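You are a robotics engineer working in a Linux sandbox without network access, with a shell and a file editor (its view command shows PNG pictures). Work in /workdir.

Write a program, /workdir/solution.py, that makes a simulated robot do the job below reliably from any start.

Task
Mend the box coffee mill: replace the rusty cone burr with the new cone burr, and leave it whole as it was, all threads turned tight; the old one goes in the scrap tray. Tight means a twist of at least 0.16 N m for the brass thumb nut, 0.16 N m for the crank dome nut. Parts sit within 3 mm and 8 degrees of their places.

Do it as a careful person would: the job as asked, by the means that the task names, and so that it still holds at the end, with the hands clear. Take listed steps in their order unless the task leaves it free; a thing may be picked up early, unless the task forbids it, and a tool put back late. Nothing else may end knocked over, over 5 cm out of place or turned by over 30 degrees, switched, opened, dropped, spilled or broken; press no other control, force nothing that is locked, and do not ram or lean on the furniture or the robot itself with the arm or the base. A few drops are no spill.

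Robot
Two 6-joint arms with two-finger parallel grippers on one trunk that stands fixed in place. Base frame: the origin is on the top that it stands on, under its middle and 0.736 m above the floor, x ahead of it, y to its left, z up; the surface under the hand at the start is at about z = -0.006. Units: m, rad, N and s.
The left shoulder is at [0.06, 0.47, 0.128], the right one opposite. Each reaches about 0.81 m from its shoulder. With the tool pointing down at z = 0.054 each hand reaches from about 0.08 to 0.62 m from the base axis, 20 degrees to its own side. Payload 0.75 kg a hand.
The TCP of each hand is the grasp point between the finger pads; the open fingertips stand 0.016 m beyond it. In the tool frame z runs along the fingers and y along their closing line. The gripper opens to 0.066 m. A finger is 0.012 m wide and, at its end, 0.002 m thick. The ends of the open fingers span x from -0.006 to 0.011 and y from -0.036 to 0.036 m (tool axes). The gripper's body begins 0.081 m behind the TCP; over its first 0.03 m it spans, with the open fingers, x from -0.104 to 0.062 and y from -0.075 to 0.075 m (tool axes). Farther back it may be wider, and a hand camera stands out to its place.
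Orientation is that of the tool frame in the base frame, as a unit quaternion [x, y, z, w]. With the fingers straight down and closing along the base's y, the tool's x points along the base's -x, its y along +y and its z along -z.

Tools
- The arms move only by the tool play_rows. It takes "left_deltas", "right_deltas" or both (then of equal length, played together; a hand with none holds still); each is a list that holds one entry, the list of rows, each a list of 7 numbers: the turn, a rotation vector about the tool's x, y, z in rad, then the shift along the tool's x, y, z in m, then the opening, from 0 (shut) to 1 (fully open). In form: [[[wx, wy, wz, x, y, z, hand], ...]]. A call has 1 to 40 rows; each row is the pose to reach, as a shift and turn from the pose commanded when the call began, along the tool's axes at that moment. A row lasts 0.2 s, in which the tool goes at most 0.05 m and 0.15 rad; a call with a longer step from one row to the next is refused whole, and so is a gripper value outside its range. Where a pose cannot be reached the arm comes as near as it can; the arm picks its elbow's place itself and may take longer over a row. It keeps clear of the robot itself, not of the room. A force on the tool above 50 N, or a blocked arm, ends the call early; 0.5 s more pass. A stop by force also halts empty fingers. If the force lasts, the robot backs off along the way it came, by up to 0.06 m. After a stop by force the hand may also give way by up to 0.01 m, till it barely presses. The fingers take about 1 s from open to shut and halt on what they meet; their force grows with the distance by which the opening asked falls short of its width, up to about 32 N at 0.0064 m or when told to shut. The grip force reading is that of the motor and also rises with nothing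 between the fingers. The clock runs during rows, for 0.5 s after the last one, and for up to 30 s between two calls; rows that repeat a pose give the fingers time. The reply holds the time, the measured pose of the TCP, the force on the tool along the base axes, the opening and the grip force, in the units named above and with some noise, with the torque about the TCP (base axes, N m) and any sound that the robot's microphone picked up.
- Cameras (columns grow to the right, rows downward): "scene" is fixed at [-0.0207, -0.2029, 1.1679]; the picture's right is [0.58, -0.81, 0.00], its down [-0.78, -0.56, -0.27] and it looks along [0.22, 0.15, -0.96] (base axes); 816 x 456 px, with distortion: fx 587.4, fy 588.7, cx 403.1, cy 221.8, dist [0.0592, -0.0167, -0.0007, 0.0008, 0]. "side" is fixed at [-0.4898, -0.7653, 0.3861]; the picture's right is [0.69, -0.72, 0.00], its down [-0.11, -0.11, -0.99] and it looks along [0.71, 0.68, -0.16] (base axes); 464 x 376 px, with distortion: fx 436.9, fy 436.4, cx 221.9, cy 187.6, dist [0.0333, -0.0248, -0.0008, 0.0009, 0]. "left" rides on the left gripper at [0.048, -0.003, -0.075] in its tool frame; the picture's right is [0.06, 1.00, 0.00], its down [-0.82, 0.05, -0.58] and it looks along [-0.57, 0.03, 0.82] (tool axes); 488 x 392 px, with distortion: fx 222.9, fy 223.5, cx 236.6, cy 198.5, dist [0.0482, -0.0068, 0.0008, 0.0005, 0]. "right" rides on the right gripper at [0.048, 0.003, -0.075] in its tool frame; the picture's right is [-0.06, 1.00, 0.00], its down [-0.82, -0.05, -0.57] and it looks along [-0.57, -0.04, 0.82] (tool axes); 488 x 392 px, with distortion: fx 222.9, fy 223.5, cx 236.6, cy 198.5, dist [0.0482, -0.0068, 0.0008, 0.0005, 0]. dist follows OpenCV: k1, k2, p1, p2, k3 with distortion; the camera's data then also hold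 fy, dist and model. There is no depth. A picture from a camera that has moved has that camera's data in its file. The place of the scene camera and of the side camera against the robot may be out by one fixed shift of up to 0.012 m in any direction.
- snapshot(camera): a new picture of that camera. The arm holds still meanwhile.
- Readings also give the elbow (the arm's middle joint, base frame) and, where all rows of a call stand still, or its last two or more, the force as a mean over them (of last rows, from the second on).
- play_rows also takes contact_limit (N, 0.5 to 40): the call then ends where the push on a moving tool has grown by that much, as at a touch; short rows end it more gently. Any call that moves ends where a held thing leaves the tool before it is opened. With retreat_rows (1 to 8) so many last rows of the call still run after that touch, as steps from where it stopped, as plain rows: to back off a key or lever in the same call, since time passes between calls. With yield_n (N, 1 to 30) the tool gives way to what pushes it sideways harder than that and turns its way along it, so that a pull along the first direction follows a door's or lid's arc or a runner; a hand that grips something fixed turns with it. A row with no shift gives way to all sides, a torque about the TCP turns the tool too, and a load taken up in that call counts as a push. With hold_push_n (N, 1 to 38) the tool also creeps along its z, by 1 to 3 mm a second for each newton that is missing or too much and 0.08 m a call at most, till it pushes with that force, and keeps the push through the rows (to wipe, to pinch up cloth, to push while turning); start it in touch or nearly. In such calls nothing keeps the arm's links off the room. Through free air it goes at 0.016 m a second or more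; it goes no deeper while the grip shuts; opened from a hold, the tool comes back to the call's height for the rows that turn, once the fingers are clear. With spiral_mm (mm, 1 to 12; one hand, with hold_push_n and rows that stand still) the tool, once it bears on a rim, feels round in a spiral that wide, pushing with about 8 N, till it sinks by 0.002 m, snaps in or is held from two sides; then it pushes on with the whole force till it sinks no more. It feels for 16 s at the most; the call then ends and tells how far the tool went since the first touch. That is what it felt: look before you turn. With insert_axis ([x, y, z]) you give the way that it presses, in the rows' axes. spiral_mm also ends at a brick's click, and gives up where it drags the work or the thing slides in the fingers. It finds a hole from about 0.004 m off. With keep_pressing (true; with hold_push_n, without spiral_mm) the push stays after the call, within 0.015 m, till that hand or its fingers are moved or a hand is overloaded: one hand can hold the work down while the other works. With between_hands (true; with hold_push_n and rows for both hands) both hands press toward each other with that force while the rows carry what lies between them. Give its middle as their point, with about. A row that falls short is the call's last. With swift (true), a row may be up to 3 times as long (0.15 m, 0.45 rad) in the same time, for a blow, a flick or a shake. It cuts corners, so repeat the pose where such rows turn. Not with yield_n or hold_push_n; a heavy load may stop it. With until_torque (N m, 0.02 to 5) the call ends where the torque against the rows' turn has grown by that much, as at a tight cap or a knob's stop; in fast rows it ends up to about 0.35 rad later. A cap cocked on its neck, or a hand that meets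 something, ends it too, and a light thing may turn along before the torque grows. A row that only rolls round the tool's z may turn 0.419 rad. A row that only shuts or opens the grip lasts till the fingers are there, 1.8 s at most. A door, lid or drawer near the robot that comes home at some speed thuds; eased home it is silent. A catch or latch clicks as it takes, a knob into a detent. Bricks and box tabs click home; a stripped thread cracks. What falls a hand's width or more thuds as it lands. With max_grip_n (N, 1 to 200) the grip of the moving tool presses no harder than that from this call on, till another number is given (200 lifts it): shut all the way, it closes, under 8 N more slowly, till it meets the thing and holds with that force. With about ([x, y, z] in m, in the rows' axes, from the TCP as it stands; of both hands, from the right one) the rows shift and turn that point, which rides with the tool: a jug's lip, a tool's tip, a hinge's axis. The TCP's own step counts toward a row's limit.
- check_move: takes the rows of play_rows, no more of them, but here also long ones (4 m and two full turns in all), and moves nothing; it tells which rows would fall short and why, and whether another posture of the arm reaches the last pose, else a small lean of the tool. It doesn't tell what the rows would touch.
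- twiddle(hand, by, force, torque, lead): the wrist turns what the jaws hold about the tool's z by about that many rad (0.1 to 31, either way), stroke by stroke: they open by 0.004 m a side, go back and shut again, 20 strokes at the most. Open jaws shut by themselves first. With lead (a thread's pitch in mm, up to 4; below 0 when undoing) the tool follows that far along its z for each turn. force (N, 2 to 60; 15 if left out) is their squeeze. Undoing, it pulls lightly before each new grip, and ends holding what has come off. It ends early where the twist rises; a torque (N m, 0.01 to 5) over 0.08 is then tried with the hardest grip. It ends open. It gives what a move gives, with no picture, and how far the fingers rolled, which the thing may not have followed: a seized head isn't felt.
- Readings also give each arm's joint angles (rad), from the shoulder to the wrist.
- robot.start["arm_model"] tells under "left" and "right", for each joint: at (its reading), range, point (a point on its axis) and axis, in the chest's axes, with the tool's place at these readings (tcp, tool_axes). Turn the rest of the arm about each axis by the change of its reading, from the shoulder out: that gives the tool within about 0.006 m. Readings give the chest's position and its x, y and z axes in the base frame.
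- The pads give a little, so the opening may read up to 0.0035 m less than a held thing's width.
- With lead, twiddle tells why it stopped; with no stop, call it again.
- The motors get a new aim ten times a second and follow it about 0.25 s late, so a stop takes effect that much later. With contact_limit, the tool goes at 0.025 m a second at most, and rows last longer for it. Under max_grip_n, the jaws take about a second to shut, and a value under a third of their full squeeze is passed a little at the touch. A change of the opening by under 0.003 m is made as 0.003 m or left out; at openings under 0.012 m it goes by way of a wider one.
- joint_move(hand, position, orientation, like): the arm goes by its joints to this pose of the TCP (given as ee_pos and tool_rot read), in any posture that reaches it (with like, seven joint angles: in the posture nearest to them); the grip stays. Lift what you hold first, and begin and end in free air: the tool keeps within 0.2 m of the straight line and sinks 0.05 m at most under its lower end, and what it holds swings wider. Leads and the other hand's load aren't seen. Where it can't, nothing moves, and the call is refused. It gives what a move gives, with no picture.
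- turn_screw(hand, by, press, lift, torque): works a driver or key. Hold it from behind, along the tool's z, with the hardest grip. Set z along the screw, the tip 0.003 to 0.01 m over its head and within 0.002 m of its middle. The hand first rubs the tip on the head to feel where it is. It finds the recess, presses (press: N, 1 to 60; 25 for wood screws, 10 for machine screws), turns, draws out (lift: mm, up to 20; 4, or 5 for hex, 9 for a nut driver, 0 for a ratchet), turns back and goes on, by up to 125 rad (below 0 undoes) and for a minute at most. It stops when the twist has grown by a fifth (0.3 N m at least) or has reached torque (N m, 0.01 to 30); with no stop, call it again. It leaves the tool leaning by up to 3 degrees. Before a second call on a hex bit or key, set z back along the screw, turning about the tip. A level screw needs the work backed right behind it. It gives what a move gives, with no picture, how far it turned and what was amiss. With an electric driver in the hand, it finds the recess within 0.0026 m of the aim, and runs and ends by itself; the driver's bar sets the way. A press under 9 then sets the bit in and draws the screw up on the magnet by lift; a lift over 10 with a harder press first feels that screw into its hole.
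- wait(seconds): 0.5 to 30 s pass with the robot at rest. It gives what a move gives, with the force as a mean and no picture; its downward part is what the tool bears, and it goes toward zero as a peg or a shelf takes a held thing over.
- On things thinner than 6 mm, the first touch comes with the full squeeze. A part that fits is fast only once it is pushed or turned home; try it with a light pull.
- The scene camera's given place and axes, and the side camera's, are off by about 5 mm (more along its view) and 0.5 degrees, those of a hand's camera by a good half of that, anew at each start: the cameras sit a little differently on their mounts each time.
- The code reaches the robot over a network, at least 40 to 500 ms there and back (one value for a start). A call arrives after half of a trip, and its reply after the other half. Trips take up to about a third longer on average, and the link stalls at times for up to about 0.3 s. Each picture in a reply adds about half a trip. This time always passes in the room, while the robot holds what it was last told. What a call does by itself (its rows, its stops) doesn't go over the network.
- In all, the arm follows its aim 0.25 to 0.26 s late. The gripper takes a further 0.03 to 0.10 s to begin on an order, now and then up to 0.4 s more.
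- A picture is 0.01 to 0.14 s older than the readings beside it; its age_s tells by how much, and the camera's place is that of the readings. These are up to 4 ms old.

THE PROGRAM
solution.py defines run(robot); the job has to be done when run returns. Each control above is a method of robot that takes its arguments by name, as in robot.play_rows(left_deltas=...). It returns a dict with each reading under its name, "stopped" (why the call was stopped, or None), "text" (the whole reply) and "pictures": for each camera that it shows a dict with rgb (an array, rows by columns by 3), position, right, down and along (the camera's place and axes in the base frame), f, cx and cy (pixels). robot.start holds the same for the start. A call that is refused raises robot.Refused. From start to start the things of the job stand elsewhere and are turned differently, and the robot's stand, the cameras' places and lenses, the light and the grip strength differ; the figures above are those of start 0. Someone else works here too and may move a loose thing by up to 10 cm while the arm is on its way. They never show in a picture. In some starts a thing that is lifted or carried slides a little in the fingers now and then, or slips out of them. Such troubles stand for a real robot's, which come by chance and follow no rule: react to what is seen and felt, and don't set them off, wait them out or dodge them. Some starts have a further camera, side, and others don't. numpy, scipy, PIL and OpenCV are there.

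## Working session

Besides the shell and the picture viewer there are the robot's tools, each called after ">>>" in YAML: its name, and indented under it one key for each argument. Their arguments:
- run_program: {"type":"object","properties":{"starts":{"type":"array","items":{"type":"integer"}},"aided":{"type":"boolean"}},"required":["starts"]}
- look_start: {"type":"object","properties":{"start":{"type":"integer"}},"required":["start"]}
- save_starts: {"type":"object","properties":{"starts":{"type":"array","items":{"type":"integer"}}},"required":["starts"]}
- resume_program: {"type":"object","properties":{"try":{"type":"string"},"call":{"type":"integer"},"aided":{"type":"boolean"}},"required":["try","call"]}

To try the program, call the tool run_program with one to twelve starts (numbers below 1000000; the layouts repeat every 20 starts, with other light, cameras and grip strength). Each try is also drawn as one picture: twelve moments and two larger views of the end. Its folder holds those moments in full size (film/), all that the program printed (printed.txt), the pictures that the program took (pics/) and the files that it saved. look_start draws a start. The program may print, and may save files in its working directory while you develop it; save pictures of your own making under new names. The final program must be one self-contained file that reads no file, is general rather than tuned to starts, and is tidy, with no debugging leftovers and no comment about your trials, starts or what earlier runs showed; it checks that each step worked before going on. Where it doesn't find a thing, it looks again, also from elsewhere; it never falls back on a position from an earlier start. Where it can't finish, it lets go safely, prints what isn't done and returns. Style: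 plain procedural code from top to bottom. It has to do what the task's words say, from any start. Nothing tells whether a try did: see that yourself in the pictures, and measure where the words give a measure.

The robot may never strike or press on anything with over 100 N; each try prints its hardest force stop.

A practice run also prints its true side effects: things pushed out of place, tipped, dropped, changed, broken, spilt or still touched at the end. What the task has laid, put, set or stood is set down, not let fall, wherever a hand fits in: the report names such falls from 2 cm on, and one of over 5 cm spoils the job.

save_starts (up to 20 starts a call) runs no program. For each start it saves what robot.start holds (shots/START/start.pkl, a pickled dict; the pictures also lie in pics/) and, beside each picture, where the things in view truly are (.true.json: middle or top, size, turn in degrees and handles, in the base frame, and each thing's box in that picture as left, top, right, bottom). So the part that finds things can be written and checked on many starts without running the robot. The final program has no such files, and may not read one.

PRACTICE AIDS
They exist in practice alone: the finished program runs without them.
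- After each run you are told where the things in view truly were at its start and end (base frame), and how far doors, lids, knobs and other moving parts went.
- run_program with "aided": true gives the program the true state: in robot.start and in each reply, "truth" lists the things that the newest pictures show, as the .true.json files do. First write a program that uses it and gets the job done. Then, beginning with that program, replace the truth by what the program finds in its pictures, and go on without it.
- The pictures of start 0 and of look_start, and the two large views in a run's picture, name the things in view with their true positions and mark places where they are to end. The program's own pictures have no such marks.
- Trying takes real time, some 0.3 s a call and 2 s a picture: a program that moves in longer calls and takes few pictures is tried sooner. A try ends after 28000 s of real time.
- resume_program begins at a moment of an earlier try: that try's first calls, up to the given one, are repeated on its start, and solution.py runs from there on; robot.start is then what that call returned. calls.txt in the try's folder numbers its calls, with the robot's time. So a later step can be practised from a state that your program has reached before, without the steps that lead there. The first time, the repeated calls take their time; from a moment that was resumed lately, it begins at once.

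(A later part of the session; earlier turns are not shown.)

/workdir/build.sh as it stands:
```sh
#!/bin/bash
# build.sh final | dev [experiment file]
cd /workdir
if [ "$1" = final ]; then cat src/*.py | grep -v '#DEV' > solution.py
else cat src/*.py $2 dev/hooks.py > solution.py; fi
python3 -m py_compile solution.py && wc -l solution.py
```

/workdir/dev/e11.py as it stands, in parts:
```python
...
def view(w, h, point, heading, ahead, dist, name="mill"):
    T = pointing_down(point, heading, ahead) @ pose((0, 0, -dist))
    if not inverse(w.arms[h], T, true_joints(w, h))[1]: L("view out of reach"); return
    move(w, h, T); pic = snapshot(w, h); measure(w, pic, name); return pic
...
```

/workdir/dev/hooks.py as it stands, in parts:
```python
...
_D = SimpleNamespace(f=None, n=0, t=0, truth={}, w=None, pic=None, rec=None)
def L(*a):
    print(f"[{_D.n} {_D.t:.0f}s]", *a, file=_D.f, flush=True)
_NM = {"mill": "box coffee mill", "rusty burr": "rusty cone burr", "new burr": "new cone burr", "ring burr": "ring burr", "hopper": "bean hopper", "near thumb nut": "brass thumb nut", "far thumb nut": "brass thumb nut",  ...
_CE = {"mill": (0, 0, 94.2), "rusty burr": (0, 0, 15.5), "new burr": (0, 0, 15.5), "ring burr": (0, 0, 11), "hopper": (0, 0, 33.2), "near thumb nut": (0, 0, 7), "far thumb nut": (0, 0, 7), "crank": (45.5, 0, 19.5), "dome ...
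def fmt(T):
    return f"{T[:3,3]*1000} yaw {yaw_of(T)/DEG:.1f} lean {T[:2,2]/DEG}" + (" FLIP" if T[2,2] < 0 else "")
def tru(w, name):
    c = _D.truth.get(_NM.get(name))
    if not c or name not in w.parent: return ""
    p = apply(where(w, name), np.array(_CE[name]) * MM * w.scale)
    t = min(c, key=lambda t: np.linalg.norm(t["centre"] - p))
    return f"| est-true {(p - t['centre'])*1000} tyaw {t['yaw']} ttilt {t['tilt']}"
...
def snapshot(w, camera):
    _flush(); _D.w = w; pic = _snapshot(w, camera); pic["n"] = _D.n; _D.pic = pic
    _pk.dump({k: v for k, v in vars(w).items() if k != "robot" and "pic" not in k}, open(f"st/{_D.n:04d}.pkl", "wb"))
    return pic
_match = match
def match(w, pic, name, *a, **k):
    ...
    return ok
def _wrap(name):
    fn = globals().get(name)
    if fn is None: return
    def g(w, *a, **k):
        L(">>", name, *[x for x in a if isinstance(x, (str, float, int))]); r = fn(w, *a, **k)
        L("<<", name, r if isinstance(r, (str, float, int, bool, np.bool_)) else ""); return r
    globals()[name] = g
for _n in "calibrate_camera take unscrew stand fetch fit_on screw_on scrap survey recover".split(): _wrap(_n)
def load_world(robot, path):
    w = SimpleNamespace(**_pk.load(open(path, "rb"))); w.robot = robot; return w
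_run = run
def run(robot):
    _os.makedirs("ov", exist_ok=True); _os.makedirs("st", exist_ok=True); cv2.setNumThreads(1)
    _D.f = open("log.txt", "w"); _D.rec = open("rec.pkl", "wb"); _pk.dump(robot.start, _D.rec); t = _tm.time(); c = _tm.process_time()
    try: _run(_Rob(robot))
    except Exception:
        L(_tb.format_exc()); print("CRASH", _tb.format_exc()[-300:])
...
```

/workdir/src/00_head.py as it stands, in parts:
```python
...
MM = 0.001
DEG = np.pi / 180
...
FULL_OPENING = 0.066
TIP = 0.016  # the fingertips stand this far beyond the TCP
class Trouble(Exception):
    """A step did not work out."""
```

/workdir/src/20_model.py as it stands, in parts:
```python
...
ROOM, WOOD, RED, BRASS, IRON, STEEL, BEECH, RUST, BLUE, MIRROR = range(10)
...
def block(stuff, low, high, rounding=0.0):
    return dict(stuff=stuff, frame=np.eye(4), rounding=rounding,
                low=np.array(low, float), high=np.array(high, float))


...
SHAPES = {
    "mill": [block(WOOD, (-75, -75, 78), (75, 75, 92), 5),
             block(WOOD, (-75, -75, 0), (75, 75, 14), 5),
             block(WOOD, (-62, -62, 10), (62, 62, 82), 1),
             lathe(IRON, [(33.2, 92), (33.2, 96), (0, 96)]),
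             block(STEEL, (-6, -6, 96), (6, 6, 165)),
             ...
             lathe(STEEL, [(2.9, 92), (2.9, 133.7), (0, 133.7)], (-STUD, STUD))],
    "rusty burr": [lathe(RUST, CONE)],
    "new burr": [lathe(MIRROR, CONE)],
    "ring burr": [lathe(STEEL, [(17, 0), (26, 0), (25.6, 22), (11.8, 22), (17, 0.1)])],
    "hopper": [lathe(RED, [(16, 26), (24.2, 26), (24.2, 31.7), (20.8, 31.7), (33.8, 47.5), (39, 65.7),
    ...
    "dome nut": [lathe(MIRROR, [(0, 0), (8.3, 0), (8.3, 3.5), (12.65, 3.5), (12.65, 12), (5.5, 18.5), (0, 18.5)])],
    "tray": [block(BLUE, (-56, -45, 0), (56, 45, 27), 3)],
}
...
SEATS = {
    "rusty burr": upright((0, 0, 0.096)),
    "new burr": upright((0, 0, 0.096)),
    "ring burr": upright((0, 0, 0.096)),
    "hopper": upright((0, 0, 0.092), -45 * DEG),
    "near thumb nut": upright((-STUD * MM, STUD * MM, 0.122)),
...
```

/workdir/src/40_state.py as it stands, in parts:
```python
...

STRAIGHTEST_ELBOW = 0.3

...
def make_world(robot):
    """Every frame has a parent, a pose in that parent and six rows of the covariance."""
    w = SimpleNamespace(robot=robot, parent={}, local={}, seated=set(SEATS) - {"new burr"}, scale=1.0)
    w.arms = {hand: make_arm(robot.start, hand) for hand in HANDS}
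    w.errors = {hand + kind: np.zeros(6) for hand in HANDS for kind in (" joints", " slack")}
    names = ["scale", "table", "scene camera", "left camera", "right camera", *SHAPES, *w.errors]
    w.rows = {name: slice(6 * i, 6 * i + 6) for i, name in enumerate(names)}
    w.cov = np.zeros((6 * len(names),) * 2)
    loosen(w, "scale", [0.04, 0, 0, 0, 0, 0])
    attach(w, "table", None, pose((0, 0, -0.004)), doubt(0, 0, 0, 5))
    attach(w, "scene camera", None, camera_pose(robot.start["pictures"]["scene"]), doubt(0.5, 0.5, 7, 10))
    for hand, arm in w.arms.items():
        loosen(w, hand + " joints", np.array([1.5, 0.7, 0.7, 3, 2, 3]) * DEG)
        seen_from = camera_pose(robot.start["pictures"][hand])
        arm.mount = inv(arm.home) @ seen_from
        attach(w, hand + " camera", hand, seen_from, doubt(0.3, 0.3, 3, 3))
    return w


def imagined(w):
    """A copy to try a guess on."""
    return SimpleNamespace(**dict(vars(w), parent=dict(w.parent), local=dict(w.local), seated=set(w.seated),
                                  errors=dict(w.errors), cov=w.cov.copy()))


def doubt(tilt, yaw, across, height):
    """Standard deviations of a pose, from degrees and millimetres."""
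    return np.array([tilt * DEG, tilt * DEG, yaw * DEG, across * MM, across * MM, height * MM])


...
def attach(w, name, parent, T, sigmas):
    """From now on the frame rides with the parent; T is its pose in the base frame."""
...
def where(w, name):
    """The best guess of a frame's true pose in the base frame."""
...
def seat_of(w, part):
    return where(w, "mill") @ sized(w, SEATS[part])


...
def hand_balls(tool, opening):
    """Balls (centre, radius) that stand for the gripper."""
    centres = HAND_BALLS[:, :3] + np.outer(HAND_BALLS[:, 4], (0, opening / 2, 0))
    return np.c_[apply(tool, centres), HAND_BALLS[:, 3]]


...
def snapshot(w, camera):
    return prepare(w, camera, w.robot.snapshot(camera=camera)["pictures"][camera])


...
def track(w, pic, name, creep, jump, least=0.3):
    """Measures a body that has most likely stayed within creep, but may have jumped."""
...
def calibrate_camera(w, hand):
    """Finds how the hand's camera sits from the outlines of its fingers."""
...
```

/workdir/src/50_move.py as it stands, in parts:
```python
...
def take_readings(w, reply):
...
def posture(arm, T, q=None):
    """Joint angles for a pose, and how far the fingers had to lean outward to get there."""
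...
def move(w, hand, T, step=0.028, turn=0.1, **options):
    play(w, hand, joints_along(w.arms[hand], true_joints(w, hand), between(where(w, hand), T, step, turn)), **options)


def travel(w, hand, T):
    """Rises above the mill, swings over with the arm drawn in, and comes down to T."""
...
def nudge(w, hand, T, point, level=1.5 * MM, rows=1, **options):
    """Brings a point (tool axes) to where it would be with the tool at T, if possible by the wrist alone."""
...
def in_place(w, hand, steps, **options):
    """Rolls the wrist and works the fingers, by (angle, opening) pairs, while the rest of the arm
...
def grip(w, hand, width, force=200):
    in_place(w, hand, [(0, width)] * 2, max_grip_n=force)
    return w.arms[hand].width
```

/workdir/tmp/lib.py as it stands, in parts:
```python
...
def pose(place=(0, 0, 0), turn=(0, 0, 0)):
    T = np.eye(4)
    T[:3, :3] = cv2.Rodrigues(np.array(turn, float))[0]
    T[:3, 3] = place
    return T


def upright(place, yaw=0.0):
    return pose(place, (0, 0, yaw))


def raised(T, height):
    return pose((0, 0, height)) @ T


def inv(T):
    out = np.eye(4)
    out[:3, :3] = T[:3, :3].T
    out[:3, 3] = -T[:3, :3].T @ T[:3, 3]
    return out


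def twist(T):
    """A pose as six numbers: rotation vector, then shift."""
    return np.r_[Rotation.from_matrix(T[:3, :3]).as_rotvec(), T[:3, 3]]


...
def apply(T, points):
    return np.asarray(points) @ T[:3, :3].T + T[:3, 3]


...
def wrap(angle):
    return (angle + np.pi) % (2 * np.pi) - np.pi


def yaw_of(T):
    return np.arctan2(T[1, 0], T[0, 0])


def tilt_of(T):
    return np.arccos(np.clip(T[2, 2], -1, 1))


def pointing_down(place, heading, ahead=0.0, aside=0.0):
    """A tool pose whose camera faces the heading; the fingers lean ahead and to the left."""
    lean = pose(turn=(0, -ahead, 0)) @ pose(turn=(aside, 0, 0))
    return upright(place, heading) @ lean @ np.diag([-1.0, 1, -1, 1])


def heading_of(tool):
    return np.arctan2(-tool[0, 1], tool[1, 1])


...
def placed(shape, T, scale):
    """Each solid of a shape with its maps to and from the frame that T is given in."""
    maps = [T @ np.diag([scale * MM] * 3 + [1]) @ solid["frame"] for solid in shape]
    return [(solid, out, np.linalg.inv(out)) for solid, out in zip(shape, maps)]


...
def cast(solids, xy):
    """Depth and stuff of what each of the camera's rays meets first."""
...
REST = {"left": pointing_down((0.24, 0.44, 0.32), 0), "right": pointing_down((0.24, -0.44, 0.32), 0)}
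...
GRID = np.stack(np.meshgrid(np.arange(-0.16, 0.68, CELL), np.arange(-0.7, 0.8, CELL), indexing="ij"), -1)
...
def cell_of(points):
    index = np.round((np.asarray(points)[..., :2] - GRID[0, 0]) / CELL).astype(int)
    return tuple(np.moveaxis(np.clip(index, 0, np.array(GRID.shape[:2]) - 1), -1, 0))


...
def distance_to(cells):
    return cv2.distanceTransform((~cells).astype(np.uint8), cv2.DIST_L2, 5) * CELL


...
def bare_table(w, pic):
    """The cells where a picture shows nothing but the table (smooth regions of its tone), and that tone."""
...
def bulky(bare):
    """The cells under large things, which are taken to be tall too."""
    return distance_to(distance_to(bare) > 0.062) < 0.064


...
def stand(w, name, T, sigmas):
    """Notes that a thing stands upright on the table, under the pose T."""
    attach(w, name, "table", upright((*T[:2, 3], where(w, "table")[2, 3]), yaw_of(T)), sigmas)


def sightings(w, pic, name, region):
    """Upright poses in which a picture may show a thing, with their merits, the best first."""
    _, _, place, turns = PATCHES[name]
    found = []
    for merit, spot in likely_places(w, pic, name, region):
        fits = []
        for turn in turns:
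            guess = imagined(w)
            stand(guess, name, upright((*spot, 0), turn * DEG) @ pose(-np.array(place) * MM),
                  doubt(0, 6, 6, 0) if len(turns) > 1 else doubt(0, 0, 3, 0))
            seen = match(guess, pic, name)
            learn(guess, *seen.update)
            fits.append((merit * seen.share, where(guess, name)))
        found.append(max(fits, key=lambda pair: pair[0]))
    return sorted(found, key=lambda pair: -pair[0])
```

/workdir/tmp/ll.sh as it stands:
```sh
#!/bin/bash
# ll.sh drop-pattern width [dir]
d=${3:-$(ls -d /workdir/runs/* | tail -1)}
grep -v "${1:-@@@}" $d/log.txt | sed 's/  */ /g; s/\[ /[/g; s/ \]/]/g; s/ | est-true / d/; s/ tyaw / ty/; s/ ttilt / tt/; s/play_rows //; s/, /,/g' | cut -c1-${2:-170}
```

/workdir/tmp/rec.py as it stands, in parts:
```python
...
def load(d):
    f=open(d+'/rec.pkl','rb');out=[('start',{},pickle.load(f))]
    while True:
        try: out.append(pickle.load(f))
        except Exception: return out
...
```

```bash
cd /workdir; python3 - <<'E'
s=open('src/20_model.py').read()
s=s.replace('''"tray": [block(BLUE, (-56, -45, 0), (56, 45, 27), 3)],''','''"tray": [block(BLUE, (-53, -42, 0), (53, 42, 3.5)),
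             *[block(BLUE, (x - 1.7, -42, 0), (x + 1.7, 42, 27)) for x in (-54.5, 54.5)],
             *[block(BLUE, (-53, y - 1.7, 0), (53, y + 1.7, 27)) for y in (-43.3, 43.3)]],''')
open('src/20_model.py','w').write(s)
E
cat > src/70_plan.py <<'E'
# ---------------------------------------------------------------- choosing hands, grips and places

NUTS = ("dome nut", "near thumb nut", "far thumb nut")
STROKE = 1.6  # rad that the wrist rolls in one stroke on a nut
MAST_RADIUS = 0.022
CLUTTER_HEIGHT = 0.08

# In millimetres: where the fingertips go, the opening on the way there, the width
# that they close on, and how far above its seat the part is clear of the mill.
GRIPS = {part: SimpleNamespace(tips=np.array(tips) * MM, opening=opening * MM, width=width * MM, clear=clear * MM)
         for part, tips, opening, width, clear in [
    ("dome nut", (0, 0, 5), 36, 23.5, 10.2),
    ("crank", (34, 0, 2.5), 30, 12, 22.2),
    ("near thumb nut", (0, 0, 5.5), 34, 23.5, 11.7),
    ("far thumb nut", (0, 0, 5.5), 34, 23.5, 11.7),
    ("hopper", (-33.7, 0, 52.5), 20, 4, 96),
    ("ring burr", (0, 0, 9), 66, 50, 92.2),
    ("rusty burr", (0, 0, 21), 40, 21.3, 92.2),
    ("new burr", (0, 0, 21), 40, 21.3, 92.2)]}


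def ways_to_grip(w, part):
    """Tool poses in the part's frame."""
    sides = {"hopper": [(-90, 13), (90, -13)], "crank": [(180, 0)]}.get(part, [(0, 0)])
    return [pointing_down(GRIPS[part].tips * w.scale, heading * DEG, ahead * DEG, aside * DEG) @ pose((-1.5 * MM, 0, -TIP))
            for heading, aside in sides for ahead in ([0] if part in NUTS else [0, 10, -10, 20])]


def turns_round(count):
    return [upright((0, 0, 0), 2 * np.pi * i / count) for i in range(count)]


def symmetries(part):
    return turns_round({"hopper": 2, "crank": 1}.get(part, 24))


def map_table(w, pic):
    """Notes how far each cell is from anything at all, from unknown things, and from tall unknown things."""
    bare, _ = bare_table(w, pic)
    to_camera = inv(where(w, pic["camera"]))
    known = [solid for name in SHAPES if name in w.parent
             for solid in placed(SHAPES[name], to_camera @ where(w, name), w.scale)]
    rays = apply(to_camera @ where(w, "table"), np.c_[GRID[~bare], np.zeros((~bare).sum())])
    covered = np.zeros_like(bare)
    covered[~bare] = cast(known, rays[:, :2] / rays[:, 2:])[1] != ROOM
    unknown = ~bare & (distance_to(covered) > 0.022)
    tall = bulky(~unknown)
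    w.room, w.to_unknown, w.to_tall = distance_to(~bare), distance_to(unknown), distance_to(tall) - distance_to(~tall)


def clearance(w, balls, part):
    """How far balls stay from the camera's mast and from all things but one part."""
    centres, cells = balls[..., :3], cell_of(balls)
    gap = np.minimum(np.linalg.norm(centres[..., :2], axis=-1) - MAST_RADIUS, w.to_tall[cells] + 0.1 * centres[..., 2])
    gap = np.minimum(gap, np.hypot(w.to_unknown[cells], np.maximum(centres[..., 2] - CLUTTER_HEIGHT, 0)))
    for name in SHAPES:
        if name != part and name in w.parent:
            for solid, _, back in placed(SHAPES[name], where(w, name), w.scale):
                points = apply(back, centres)
                if "profile" in solid:
                    points[..., 0], points[..., 1] = np.hypot(points[..., 0], points[..., 1]), 0
                outside = points - np.clip(points, solid["low"], solid["high"])
                gap = np.minimum(gap, np.linalg.norm(outside, axis=-1) * MM * w.scale)
    return gap - balls[..., 3]


def crowding(w, balls, part):
    return np.exp(1.5 - np.maximum(clearance(w, balls, part), -0.05) / 0.015).sum(-1)


def awkwardness(w, hand, part, at, grasp):
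    """The cost of holding a part at a pose, with the lift and the twists that go with that."""
    tools, arm = [at @ grasp], w.arms[hand]
    if at[2, 3] > 0.05:
        tools.append(raised(at, GRIPS[part].clear * w.scale) @ grasp)
        if part in (*NUTS, "new burr"):
            tools += [at @ upright((0, 0, 0), side * STROKE / 2) @ grasp for side in (-1, 1)]
    costs = []
    for T in tools:
        q, lean = posture(arm, T)
        strain = 0.5 * lean / DEG + 6 * max(0.9 - q[2], 0) + 0.1 * q[5] ** 2 + 3 * tilt_of(T @ np.diag([1, -1, -1, 1]))
        costs.append(strain + crowding(w, hand_balls(T, GRIPS[part].opening), part))
    return np.mean(costs)


def free_spots(w, hand, part, grasp):
    """A few of the roomiest poses on the table for a part that the hand holds."""
    arm, spots = w.arms[hand], GRID[::8, ::8][w.room[::8, ::8] > 0.02]
    out = spots - arm.points[0, :2]
    near = np.abs(np.linalg.norm(out, axis=1) - 0.36) < 0.14
    spots, out = np.c_[spots[near], np.zeros((near.sum(), 2))], out[near]
    detour = 3 * np.linalg.norm(spots[:, :2] - where(w, "mill")[:2, 3], axis=1) + 3 * np.linalg.norm(out, axis=1)
    length, radius = {"hopper": ((-0.06, 0.06), 0.04), "crank": ((0, 0.09), 0.015),
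                      "ring burr": ((0, 0), 0.028)}.get(part, ((0, 0), 0.015))
    best = []
    for turn in turns_round(12) if len(spots) else []:
        at = raised(turn, where(w, "table")[2, 3])
        footprint = spots[:, None] + np.c_[apply(at, np.outer(np.linspace(*length, 4), (1, 0, 0))), [radius] * 4]
        room = np.minimum(w.room[cell_of(footprint)] - radius, clearance(w, footprint, part)).min(1)
        cost = np.exp(3 - room / 0.015) + crowding(w, spots[:, None] + hand_balls(at @ grasp, GRIPS[part].opening), part)
        cost += detour + 0.3 * wrap(np.arctan2(out[:, 1], out[:, 0]) - heading_of(at @ grasp)) ** 2
        best.append((cost.min(), pose(spots[cost.argmin(), :3]) @ at))
    return sorted(best, key=lambda pair: pair[0])[:3]


def best_goal(w, hand, part, grasp, place):
    """The cheapest pose, with its cost, in which to put a part on the "mill", the "tray" or the "table"."""
    if place == "table":
        goals = free_spots(w, hand, part, grasp)
    else:
        middle = seat_of(w, part) if place == "mill" else raised(where(w, "tray"), 3.5 * MM)
        goals = [(0, middle @ turn) for turn in symmetries(part)]
    costs = [(extra + awkwardness(w, hand, part, at, grasp), at) for extra, at in goals]
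    return min(costs, key=lambda pair: pair[0], default=(np.inf, None))


def choose_grip(w, part, place):
    """The hand and the grasp that suit both where a part is and where it is to go."""
    options = []
    for hand in HANDS:
        for grasp in ways_to_grip(w, part):
            there = best_goal(w, hand, part, grasp, place)[0]
            options += [(there + awkwardness(w, hand, part, where(w, part) @ turn, grasp), hand, turn @ grasp)
                        for turn in symmetries(part)]
    cost, hand, grasp = min(options, key=lambda option: option[0])
    L("plan", part, place, hand, f"cost {cost:.1f} other {min(o[0] for o in options if o[1] != hand):.1f} heading {heading_of(where(w, part) @ grasp)/DEG:.0f} lean {180-tilt_of(grasp)/DEG:.0f}", posture(w.arms[hand], where(w, part) @ grasp))  #DEV
    if not np.isfinite(cost):
        raise Trouble(f"neither hand can take the {part} to the {place}")
    return hand, grasp


E
cat > src/80_work.py <<'E'
# ---------------------------------------------------------------- keeping an eye on things

def about_axis(part, degrees):
    """Round parts show no turn, so none is looked for."""
    return degrees if part in ("mill", "tray", "hopper", "crank") else 0


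def see(w, pic, name):
    if w.parent[name] == "table":
        creep, jump = doubt(0, about_axis(name, 0.7), 1, 0), doubt(0, about_axis(name, 8), 8, 0)
    elif w.parent[name] in HANDS:
        creep, jump = doubt(0.2, about_axis(name, 0.3), 0.15, 0.15), doubt(6, about_axis(name, 4), 3, 3)
    else:
        creep, jump = doubt(0, 0, 0, 0.7), doubt(6, about_axis(name, 5), 2, 4)
    return track(w, pic, name, creep, jump)


def look(w, hand, *names):
    """Measures things in a new picture from a hand; they must all be where they are thought to be."""
    pic = snapshot(w, hand)
    for name in names:
        if not see(w, pic, name):
            raise Trouble(f"the {name} is not where it was expected")


def watched(w, part):
    """What has to be measured to know where a part is."""
    return ["mill"] * (w.parent[part] == "mill") + [part] * (part not in w.seated)


def look_at(w, point, distance=0.1):
    """Takes a picture of a point from the hand and the side that suit it best."""
    views = [(hand, pointing_down(point, heading * DEG) @ pose((0.02, 0, -distance)))
             for hand in HANDS for heading in range(0, 360, 20)]
    hand, T = min(views, key=lambda view: awkwardness(w, view[0], "ring burr", np.eye(4), view[1]))
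    w.arms[hand].opening = 1.0
    travel(w, hand, T)
    return snapshot(w, hand)


def overview(w):
    for hand in HANDS:
        if np.linalg.norm(where(w, hand)[:3, 3] - REST[hand][:3, 3]) > 0.04:
            travel(w, hand, REST[hand])
    return snapshot(w, "scene")


def search_pictures(w):
    """The view from above first, then the hands' views of the table all round."""
    yield overview(w)
    for x, y in [(0.22, -0.28), (0.1, -0.18), (0.36, -0.1), (0.36, 0.1), (0.1, 0.18), (0.28, 0.3)]:
        yield look_at(w, (x, y, 0), 0.31)


def find(w, name):
    """Looks for a thing that stands on the table, and makes sure of it from close by."""
    w.parent.pop(name, None)
    region = np.ones(GRID.shape[:2])
    for other in SHAPES:
        if other in w.parent and name != "mill" and other != "tray":
            region *= np.linalg.norm(GRID - where(w, other)[:2, 3], axis=2) > 0.03
    for pic in search_pictures(w):
        for merit, T in sightings(w, pic, name, region):
            L("sighting", name, f"{merit:.2f}", fmt(T))  #DEV
            if merit < 0.12:
                break
            closer = look_at(w, T[:3, 3], {"mill": 0.27, "tray": 0.17, "hopper": 0.19}.get(name, 0.14))
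            for _, again in sightings(w, closer, name, region)[:2]:
                stand(w, name, again, doubt(0, about_axis(name, 3), 10, 0 if name == "mill" else 2))
                if track(w, closer, name, np.zeros(6), np.zeros(6), 0.38):
                    see(w, pic, name)
                    return
                del w.parent[name]
    raise Trouble(f"the {name} is nowhere to be seen")


def survey(w):
    """Calibrates the cameras and the arms, and finds the mill, the tray and the new burr."""
    overview(w)
    for hand in HANDS:
        calibrate_camera(w, hand)
    find(w, "mill")
    for hand, side in zip(HANDS, (-1, 1)):
        for heading in side * np.array([0.5, 1.25, 2.0]):
            travel(w, hand, pointing_down(where(w, "mill")[:3, 3], heading) @ pose((0.04, 0, -0.26)))
            see(w, snapshot(w, hand), "mill")
    for name in ("tray", "new burr"):
        find(w, name)


# ---------------------------------------------------------------- taking and leaving parts

def offset(w, part):
    """Where a part is, from its seat."""
    return where(w, part)[:3, 3] - seat_of(w, part)[:3, 3]


def close_in(w, hand, T):
    """Brings the fingertips to within a millimetre of where they are with the tool at T."""
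    for _ in range(5):
        miss = apply(T, (0, 0, TIP)) - apply(where(w, hand), (0, 0, TIP))
        if miss[2] > 2 * MM or miss[2] < -0.02:
            move(w, hand, raised(T, 0.015))
            move(w, hand, T, 0.006)
        elif np.hypot(*miss[:2]) > MM or miss[2] < -1.5 * MM:
            nudge(w, hand, T, (0, 0, TIP), level=2 * MM if miss[2] > 0 else 1.5 * MM)
        else:
            return


def reach_for(w, hand, part, grasp):
    """Puts the open fingers round a part, looking at it on the way."""
    w.arms[hand].opening = GRIPS[part].opening / FULL_OPENING
    travel(w, hand, raised(where(w, part) @ grasp, 0.08))
    look(w, hand, *watched(w, part))
    move(w, hand, raised(where(w, part) @ grasp, 0.035))
    look(w, hand, *watched(w, part))
    close_in(w, hand, where(w, part) @ grasp)
    look(w, hand, *watched(w, part))
    close_in(w, hand, where(w, part) @ grasp)


def take_hold(w, hand, part):
    if abs(grip(w, hand, 0) - GRIPS[part].width * w.scale) > 3 * MM:
        raise Trouble(f"the fingers did not close on the {part}")
    attach(w, part, hand, where(w, part), doubt(1, about_axis(part, 2), 1.5, 1))
    w.arms[hand].holds = part
    look(w, hand, part)


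def let_go(w, hand, part, place):
    """Opens the fingers, draws back, and makes sure that the part stands."""
    at = where(w, part)
    grip(w, hand, GRIPS[part].opening)
    w.arms[hand].holds = None
    if place == "mill":
        attach(w, part, "mill", at, doubt(2, about_axis(part, 2), 1, 1))
    else:
        attach(w, part, "table", upright(at[:3, 3], yaw_of(at)), doubt(0, about_axis(part, 2), 2, 2))
    move(w, hand, raised(where(w, hand), 0.04), 0.012)
    look(w, hand, *watched(w, part))


def holding(w, part, T):
    """The tool's pose that puts the held part at T."""
    return T @ inv(w.local[part])


def over_seat(w, part, height, turn):
    return holding(w, part, raised(seat_of(w, part), height) @ upright((0, 0, 0), turn))


def pushing(w, hand, force=3):
    return dict(hold_push_n=force, insert_axis=(-where(w, hand)[2, :3]).tolist())


def lift_off(w, hand, part):
    """Draws a part up off its pin in stages, and puts it back if the mill comes along."""
    turn, start = yaw_of(inv(seat_of(w, part)) @ where(w, part)), offset(w, part)[2]
    top = GRIPS[part].clear * w.scale + 0.008
    for _ in range(12):
        height = offset(w, part)[2]
        if height > top - 0.004:
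            return
        move(w, hand, over_seat(w, part, min(height + 0.008 + 0.6 * (height - start), top + 0.004), turn), 0.006)
        pic, guess = snapshot(w, hand), imagined(w)
        track(guess, pic, "mill", doubt(2, 1, 3, 5), doubt(5, 3, 6, 10))
        if (seat_of(guess, part) - seat_of(w, part))[2, 3] > 4 * MM:
            move(w, hand, over_seat(w, part, start, turn), 0.004)
            raise Trouble(f"the {part} sticks on the mill")
        if not (see(w, pic, "mill") and see(w, pic, part)):
            raise Trouble(f"the {part} has not come up with the hand")
    raise Trouble(f"the {part} does not come clear of the mill")


def set_down(w, hand, part, place):
    """Stands the held part on the table or in the tray."""
    _, goal = best_goal(w, hand, part, inv(w.local[part]), place)
    if goal is None:
        raise Trouble(f"there is no room for the {part}")
    travel(w, hand, holding(w, part, raised(goal, 0.09)))
    look(w, hand, part, *["tray"] * (place == "tray"))
    if place == "tray":
        goal = upright(where(w, "tray")[:3, 3] + (0, 0, 3.5 * MM), yaw_of(goal))
    move(w, hand, holding(w, part, raised(goal, 0.02)))
    move(w, hand, holding(w, part, raised(goal, 3 * MM)), 0.006)
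    in_place(w, hand, [(0, 0)] * 3, **pushing(w, hand))
    let_go(w, hand, part, place)


def line_up(w, hand, part, height, turn, within=0.7 * MM):
    """Brings a held part down to a height over its seat, and into line with it."""
    move(w, hand, over_seat(w, part, height, turn), 0.006)
    for _ in range(6):
        look(w, hand, "mill", part)
        miss = offset(w, part)
        askew = abs(wrap(yaw_of(inv(seat_of(w, part)) @ where(w, part)) - turn)) * 0.075 * (part == "hopper")
        if np.hypot(*miss[:2]) + askew / 2 < within:
            return
        nudge(w, hand, over_seat(w, part, min(height, miss[2]), turn), w.local[part][:3, 3], level=2.5 * MM)


def work_down(w, hand, part, height, turn, twists):
    """Pushes a part lightly, steering and twisting it, until it has sunk under a height; gives its last turn."""
    for extra in twists:
        T = over_seat(w, part, offset(w, part)[2], turn + extra * DEG)
        if part == "new burr":
            move(w, hand, T, turn=0.04, **pushing(w, hand))
        else:
            nudge(w, hand, T, w.local[part][:3, 3], rows=3, **pushing(w, hand))
        look(w, hand, "mill", part)
        if offset(w, part)[2] < height:
            return yaw_of(inv(seat_of(w, part)) @ where(w, part))
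    raise Trouble(f"the {part} does not go on")


def slide_on(w, hand, part):
    """Threads the held part over its pin and takes it down as far as it goes unturned."""
    turn = yaw_of(inv(seat_of(w, part)) @ best_goal(w, hand, part, inv(w.local[part]), "mill")[1])
    mm, top = MM * w.scale, GRIPS[part].clear * w.scale
    if part == "new burr":
        turn += 48 * DEG
    travel(w, hand, over_seat(w, part, top + 0.025, turn))
    look(w, hand, "mill", part)
    line_up(w, hand, part, top + 4 * MM, turn, (3 if part in ("hopper", "ring burr") else 0.8) * MM)
    if part in NUTS:
        work_down(w, hand, part, top - 3 * MM, turn, [0] * 8)
        return
    if part == "new burr":
        line_up(w, hand, part, 84 * mm, turn, 1.5 * MM)
        line_up(w, hand, part, 73 * mm, turn, MM)
        turn = work_down(w, hand, part, 64 * mm, turn, [*range(0, -100, -12), *range(-90, 1, 10), *range(-5, -100, -10)])
    elif part == "hopper":
        line_up(w, hand, part, 65 * mm, turn, 3 * MM)
        line_up(w, hand, part, 46 * mm, turn)
        work_down(w, hand, part, 37 * mm, turn, [0, 0, 0.6, -0.6, 0, 1, -1, 0])
    elif part == "crank":
        work_down(w, hand, part, 2.5 * MM, turn, [0, 0, 0, 4, -4, 0, 8, -8, 0])
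    if part != "crank":
        line_up(w, hand, part, 33 * mm if part != "hopper" else 18 * mm, turn, 2 * MM)
        line_up(w, hand, part, 4 * mm, turn, MM)
        work_down(w, hand, part, 1.8 * MM, turn, [0, 0, 0])


# ---------------------------------------------------------------- nuts

def round_nut(w, part, grasp, sense):
    """The tool's pose at the start of a stroke; sense is 1 to do a nut up and -1 to undo it."""
    return upright(seat_of(w, part)[:3, 3], yaw_of(where(w, part))) @ grasp @ pose(turn=(0, 0, -sense * STROKE / 2))


def spin_nut(w, hand, part, grasp, sense, force):
    """Gives a nut three strokes and tells how high above its seat it is then."""
    close_in(w, hand, round_nut(w, part, grasp, sense))
    angles = np.linspace(0, sense * STROKE, 5)
    stroke = [(angle, 0) for angle in angles] + [(angle, GRIPS[part].opening) for angle in angles[::-1]]
    in_place(w, hand, stroke * 3, max_grip_n=force)
    look(w, hand, "mill", part)
    return offset(w, part)[2]


def undo_nut(w, hand, part, grasp):
    """Turns a nut until it no longer rises."""
    attach(w, part, "mill", where(w, part), doubt(0, 0, 0, 1))
    move(w, hand, round_nut(w, part, grasp, -1))
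    heights = [0, 0]
    for _ in range(18):
        heights.append(spin_nut(w, hand, part, grasp, -1, 200))
        if heights[-1] > 3 * MM and heights[-1] - heights[-3] < 0.5 * MM:
            return
    raise Trouble(f"the {part} does not come undone")


def do_up_nut(w, hand, part):
    raise Trouble("not written")


# ---------------------------------------------------------------- the job

def take_off(w, part):
    place = "tray" if part == "rusty burr" else "table"
    hand, grasp = choose_grip(w, part, place)
    reach_for(w, hand, part, grasp)
    if part in NUTS:
        undo_nut(w, hand, part, grasp)
        move(w, hand, raised(where(w, part) @ grasp, 0.015))
        close_in(w, hand, where(w, part) @ grasp)
    take_hold(w, hand, part)
    lift_off(w, hand, part)
    set_down(w, hand, part, place)


def put_on(w, part):
    hand, grasp = choose_grip(w, part, "mill")
    reach_for(w, hand, part, grasp)
    take_hold(w, hand, part)
    slide_on(w, hand, part)
    if part in NUTS:
        do_up_nut(w, hand, part)
    else:
        let_go(w, hand, part, "mill")


E
cat > src/90_run.py <<'E'
def run(robot):
    w = make_world(robot)
    survey(w)
    map_table(w, overview(w))
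    for part in ("dome nut", "crank", "near thumb nut", "far thumb nut", "hopper", "ring burr", "rusty burr"):
        if part == "crank":
            attach(w, part, "mill", seat_of(w, part) @ pose((0, 0, MM), (0, 5 * DEG, 0)), doubt(3, 5, 1, 1))
        take_off(w, part)
    for part in ("new burr", "ring burr", "hopper", "near thumb nut", "far thumb nut", "crank", "dome nut"):
        put_on(w, part)
    overview(w)
E
python3 - <<'E'
s=open('/workdir/src/40_state.py').read()
s=s.replace('''    attach(w, "scene camera"''','''    for part in w.seated:
        w.parent[part], w.local[part] = "mill", SEATS[part]
    attach(w, "scene camera"''')
open('/workdir/src/40_state.py','w').write(s)
s=open('/workdir/dev/hooks.py').read()
a=s.index("_match = match"); b=s.index("def _wrap")
s=s[:a]+'''def _tracked(w, pic, name, fits, jumped, ok):
    f = fits[int(jumped)]; st = f.update[2]
    rel = f"rel {twist(inv(seat_of(w, name)) @ upright((0, 0, 0), 0) @ where(w, name))[2]/DEG:.1f}d {offset(w, name) * 1000} tilt {tilt_of(where(w, name))/DEG:.1f}" if name in SEATS and "mill" in w.parent and np.hypot(*offset(w, name)[:2]) < 0.03 else fmt(where(w, name))
    L("see" if w is _D.w else "guess", pic["camera"][0], name, "OK" if ok else "NO", f"JUMP({fits[0].share:.2f})" * int(jumped), f"{f.share:.2f} chi {np.sqrt(st@np.linalg.solve(f.update[1], st)):.1f}", st * [57.3, 57.3, 57.3, 1e3, 1e3, 1e3] if jumped else "", rel, f"s {w.scale:.3f}" if name == "mill" else "", tru(w, name))
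'''+s[b:]
s=s.replace('"calibrate_camera take unscrew stand fetch fit_on screw_on scrap survey recover"','"calibrate_camera survey find take_off put_on take_hold undo_nut do_up_nut tighten lift_off set_down slide_on work_down let_go recover"')
s=s.replace('''        L("<<", name, r if isinstance(r, (str, float, int, bool, np.bool_)) else ""); return r''','''        if name == "calibrate_camera": L("<<", r)
        return r''')
s=s.replace('''"dome nut": "crank dome nut"}''','''"dome nut": "crank dome nut", "tray": "scrap tray"}''').replace('''"dome nut": (0, 0, 9.25)}''','''"dome nut": (0, 0, 9.25), "tray": (0, 0, 13.5)}''')
s=s.replace('''if k != "robot" and "pic" not in k}, open(f"st/{_D.n:04d}.pkl", "wb"))''','''if k not in ("robot", "room", "to_unknown", "to_tall")}, open(f"st/{_D.n:04d}.pkl", "wb"))''')
s=s.replace('''w.robot = robot; return w''','''w.robot = robot
    m = _os.path.dirname(path) + "/map.pkl"
    if _os.path.exists(m): w.room, w.to_unknown, w.to_tall = _pk.load(open(m, "rb")); _pk.dump((w.room, w.to_unknown, w.to_tall), open("st/map.pkl", "wb"))
    _D.w = w; take_readings(w, robot.start); return w
_map_table = map_table
def map_table(w, pic):
    _map_table(w, pic); _pk.dump((w.room, w.to_unknown, w.to_tall), open("st/map.pkl", "wb"))''')
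open('/workdir/dev/hooks.py','w').write(s)
E
cat > dev/e12.py <<'E'
def T_(name):
    return [(t["centre"], t["foot_top_z"], t["yaw"], t["tilt"]) for t in _D.truth.get(_NM[name], [])]
def run(robot):
    w = load_world(robot, "/workdir/runs/017_start4/st/0063.pkl"); h = "left"
    for hh in HANDS: w.arms[hh].wrist, w.arms[hh].span = np.array([0, 0, -0.2]), 0.599
    map_table(w, snapshot(w, "scene")); w.to_tall += 1
    let_go(w, h, "hopper", "mill"); part = "near thumb nut"
    hand, grasp = choose_grip(w, part, "mill")
    reach_for(w, hand, part, grasp); take_hold(w, hand, part); slide_on(w, hand, part)
    in_place(w, h, [(a, 0) for a in (0.2, 0.4, 0.6, 0.8)], hold_push_n=3); look(w, h, "mill", part)
    head = heading_of(where(w, h)) + 0.8
    grip(w, h, 0.034); w.arms[h].holds = None
    attach(w, part, "mill", raised(upright(seat_of(w, part)[:3, 3], head), offset(w, part)[2]), doubt(0, 0, 0, 1)); grasp = ways_to_grip(w, part)[0]
    move(w, h, round_nut(w, part, grasp, 1))
    for i in range(10):
        spin_nut(w, h, part, grasp, 1, 8); L(T_(part)[0], T_("mill"))
E
sed -i 's/STRAIGHTEST_ELBOW = 0.3/STRAIGHTEST_ELBOW = 0.5/' src/40_state.py; ./build.sh dev dev/e12.py
```

```text
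1468 solution.py
```

>>> resume_program:
  try: "runs/017_start4"
  call: 594
  aided: true

```text
start 4: the program ran to its end; ended at 995 s after 38 calls; force stops 0; side effects: cm nut0 is still touched; picture: runs/020_start4/film.png
truly, at the start (base frame, m): new cone burr middle [0.472, 0.077, 0.009], turned 8.0 degrees; ring burr middle [0.272, 0.018, 0.103], turned -81.0 degrees; bean hopper middle [0.272, 0.018, 0.122], turned -36.0 degrees; mill crank middle [0.226, 0.011, 0.184], turned -171.0 degrees; brass thumb nut middle [0.21, 0.064, 0.127], turned 110.0 degrees; brass thumb nut middle [0.335, -0.028, 0.127], turned -135.0 degrees; crank dome nut middle [0.272, 0.018, 0.186], turned -81.0 degrees; rusty cone burr middle [0.272, 0.018, 0.108], turned -81.0 degrees; scrap top [0.24, 0.332, -0.004], turned -42.0 degrees; box coffee mill middle [0.272, 0.018, 0.09], turned -81.0 degrees; scrap tray middle [0.24, 0.332, 0.006], turned -42.0 degrees; box mill drawer middle [0.257, 0.016, 0.022], slid to 0.0 (shut 0.0, open 0.077); burr card middle [0.305, -0.26, -0.005], turned -81.0 degrees; water flask middle [0.014, 0.12, 0.031], turned -90.0 degrees
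truly, at the end (base frame, m): new cone burr middle [0.266, 0.025, 0.108], turned -77.0 degrees; ring burr middle [0.266, 0.023, 0.103], turned -77.0 degrees; bean hopper middle [0.266, 0.024, 0.122], turned -33.0 degrees; mill crank middle [0.204, 0.178, 0.013], turned -171.0 degrees; brass thumb nut middle [0.202, 0.066, 0.139], turned -16.0 degrees; brass thumb nut middle [0.437, 0.311, 0.0], turned 174.0 degrees; crank dome nut middle [0.377, 0.251, 0.002], turned -153.0 degrees; rusty cone burr middle [0.33, 0.178, 0.009], turned -62.0 degrees; box coffee mill middle [0.266, 0.025, 0.09], turned -78.0 degrees; box mill drawer middle [0.251, 0.022, 0.022], slid to 0.0 (shut 0.0, open 0.077); water flask middle [0.014, 0.12, 0.031], turned -90.0 degrees; scrap tray middle [0.24, 0.332, 0.006], turned -42.0 degrees; burr card middle [0.305, -0.26, -0.005], turned -81.0 degrees
truly, parts that move: box mill drawer slides from 0 (shut) to 77 (open) mm: 0 at the start, 0 to 0 on the way, 0 at the end
CRASH  a if isinstance(x, (str, float, int))]); r = fn(w, *a, **k)
                                                                            ~~^^^^^^^^^^^^
  File "solution.py", line 1271, in work_down
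    raise Trouble(f"the {part} does not go on")
<run_path>.Trouble: the near thumb nut does not go on
```

```bash
cd /workdir; tmp/ll.sh "see l mill OK  0\|  \. [^!]*$" 150
```

```text
[1 941s] >> let_go left hopper mill
[4 946s] see l hopper OK 0.50 chi 0.3 rel -0.1d [-0. -0.8 0.1] tilt 0.2 d[2.3 1.8 -2.] ty-33.0 tt0
[4 946s] plan near thumb nut mill left cost 34.4 other inf heading -35 lean 0 (array([0.4,0.2,2.1,-0. ,0.8,-0.2]),np.float64(0.0))
[7 958s] see l near thumb nut OK 0.73 chi 0.8 [361.4 332.5 -9.6] yaw 10.2 lean [0. 0.] d[5.4 1.5 -2.4] ty-16.0 tt0
[9 960s] see l near thumb nut OK 0.71 chi 1.3 [361.8 331.9 -9.8] yaw 10.2 lean [0. 0.] d[5.8 0.9 -2.6] ty-16.0 tt0
[12 963s] see l near thumb nut OK 0.61 chi 1.5 [361.9 331.4 -10.] yaw 10.2 lean [0. 0.] d[5.9 0.4 -2.8] ty-16.0 tt0
[12 963s] >> take_hold left near thumb nut
[14 965s] see l near thumb nut OK 0.69 chi 0.8 [361.6 331. -10.] yaw 10.1 lean [0.5 -0.5] d[5.6 -0.1 -2.8] ty-16.0 tt0
[14 965s] >> slide_on left near thumb nut
[16 972s] see l near thumb nut OK 0.66 chi 1.0 rel -0.1d [-3.6 1.4 35.2] tilt 0.5 d[2.5 1.7 -1.3] ty-16.0 tt0
[18 974s] see l near thumb nut OK 0.68 chi 0.6 rel 0.2d [0.6 0.5 14.2] tilt 0.7 d[2.7 1.6 -1.3] ty-15.0 tt0
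[20 976s] see l near thumb nut OK 0.70 chi 0.3 rel 0.0d [0.6 0.7 14.2] tilt 0.8 d[2.8 1.6 -1.3] ty-16.0 tt0
[22 978s] see l near thumb nut OK 0.69 chi 0.4 rel 0.0d [0.5 -0.1 14.2] tilt 0.9 d[2.6 1.8 -1.3] ty-15.0 tt0
[22 978s] >> work_down left near thumb nut 0.009112308448572852 -1.4356823744024648e-16
[24 980s] see l near thumb nut OK 0.69 chi 0.3 rel 0.1d [-0.5 -0.6 14.1] tilt 1.3 d[2.6 1.2 -1.4] ty-15.0 tt1
[26 982s] see l near thumb nut OK 0.69 chi 0.3 rel -0.1d [-0.6 -0.7 14.2] tilt 1.1 d[2.7 1.2 -1.2] ty-16.0 tt1
[28 984s] see l near thumb nut OK 0.71 chi 0.2 rel -0.2d [-0.7 -0.5 14.2] tilt 1.2 d[2.8 1.3 -1.3] ty-16.0 tt1
[30 986s] see l near thumb nut OK 0.71 chi 0.2 rel -0.0d [-0.7 -0.5 14.1] tilt 1.2 d[2.8 1.2 -1.4] ty-16.0 tt1
[32 988s] see l near thumb nut OK 0.71 chi 0.2 rel -0.1d [-0.7 -0.5 14.] tilt 0.8 d[3.1 1.1 -1.5] ty-16.0 tt1
[34 991s] see l near thumb nut OK 0.71 chi 0.1 rel -0.1d [-0.7 -0.5 14.] tilt 0.8 d[3.1 1.1 -1.5] ty-16.0 tt1
[36 993s] see l near thumb nut OK 0.68 chi 0.1 rel -0.0d [-0.5 -0.2 14.] tilt 0.7 d[3.3 1.3 -1.5] ty-16.0 tt1
[38 995s] see l near thumb nut OK 0.68 chi 0.1 rel 0.0d [-0.3 -0.1 14.1] tilt 0.6 d[3.5 1.3 -1.4] ty-16.0 tt1
[38 995s] Traceback (most recent call last):
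 File "solution.py",line 1465,in run
 try: _run(_Rob(robot))
 ~~~~^^^^^^^^^^^^^
 File "solution.py",line 1380,in run
 reach_for(w,hand,part,grasp); take_hold(w,hand,part); slide_on(w,hand,part)
 ~~~~~~~~^^^^^^^^^^^^^^^
 File "solution.py",line 1448,in g
 L(">>",name,*[x for x in a if isinstance(x,(str,float,int))]); r = fn(w,*a,**k)
 ~~^^^^^^^^^^^^
 File "solution.py",line 1284,in slide_on
 work_down(w,hand,part,top - 3 * MM,turn,[0] * 8)
 ~~~~~~~~~^^^^^^^^^^^^^^^^^^^^^^^^^^^^^^^^^^^^^^^^^^^^
 File "solution.py",line 1448,in g
 L(">>",name,*[x for x in a if isinstance(x,(str,float,int))]); r = fn(w,*a,**k)
 ~~^^^^^^^^^^^^
 File "solution.py",line 1271,in work_down
 raise Trouble(f"the {part} does not go on")
<run_path>.Trouble: the near thumb nut does not go on

[38 995s] real 74.47943687438965 cpu 6.854234898
```

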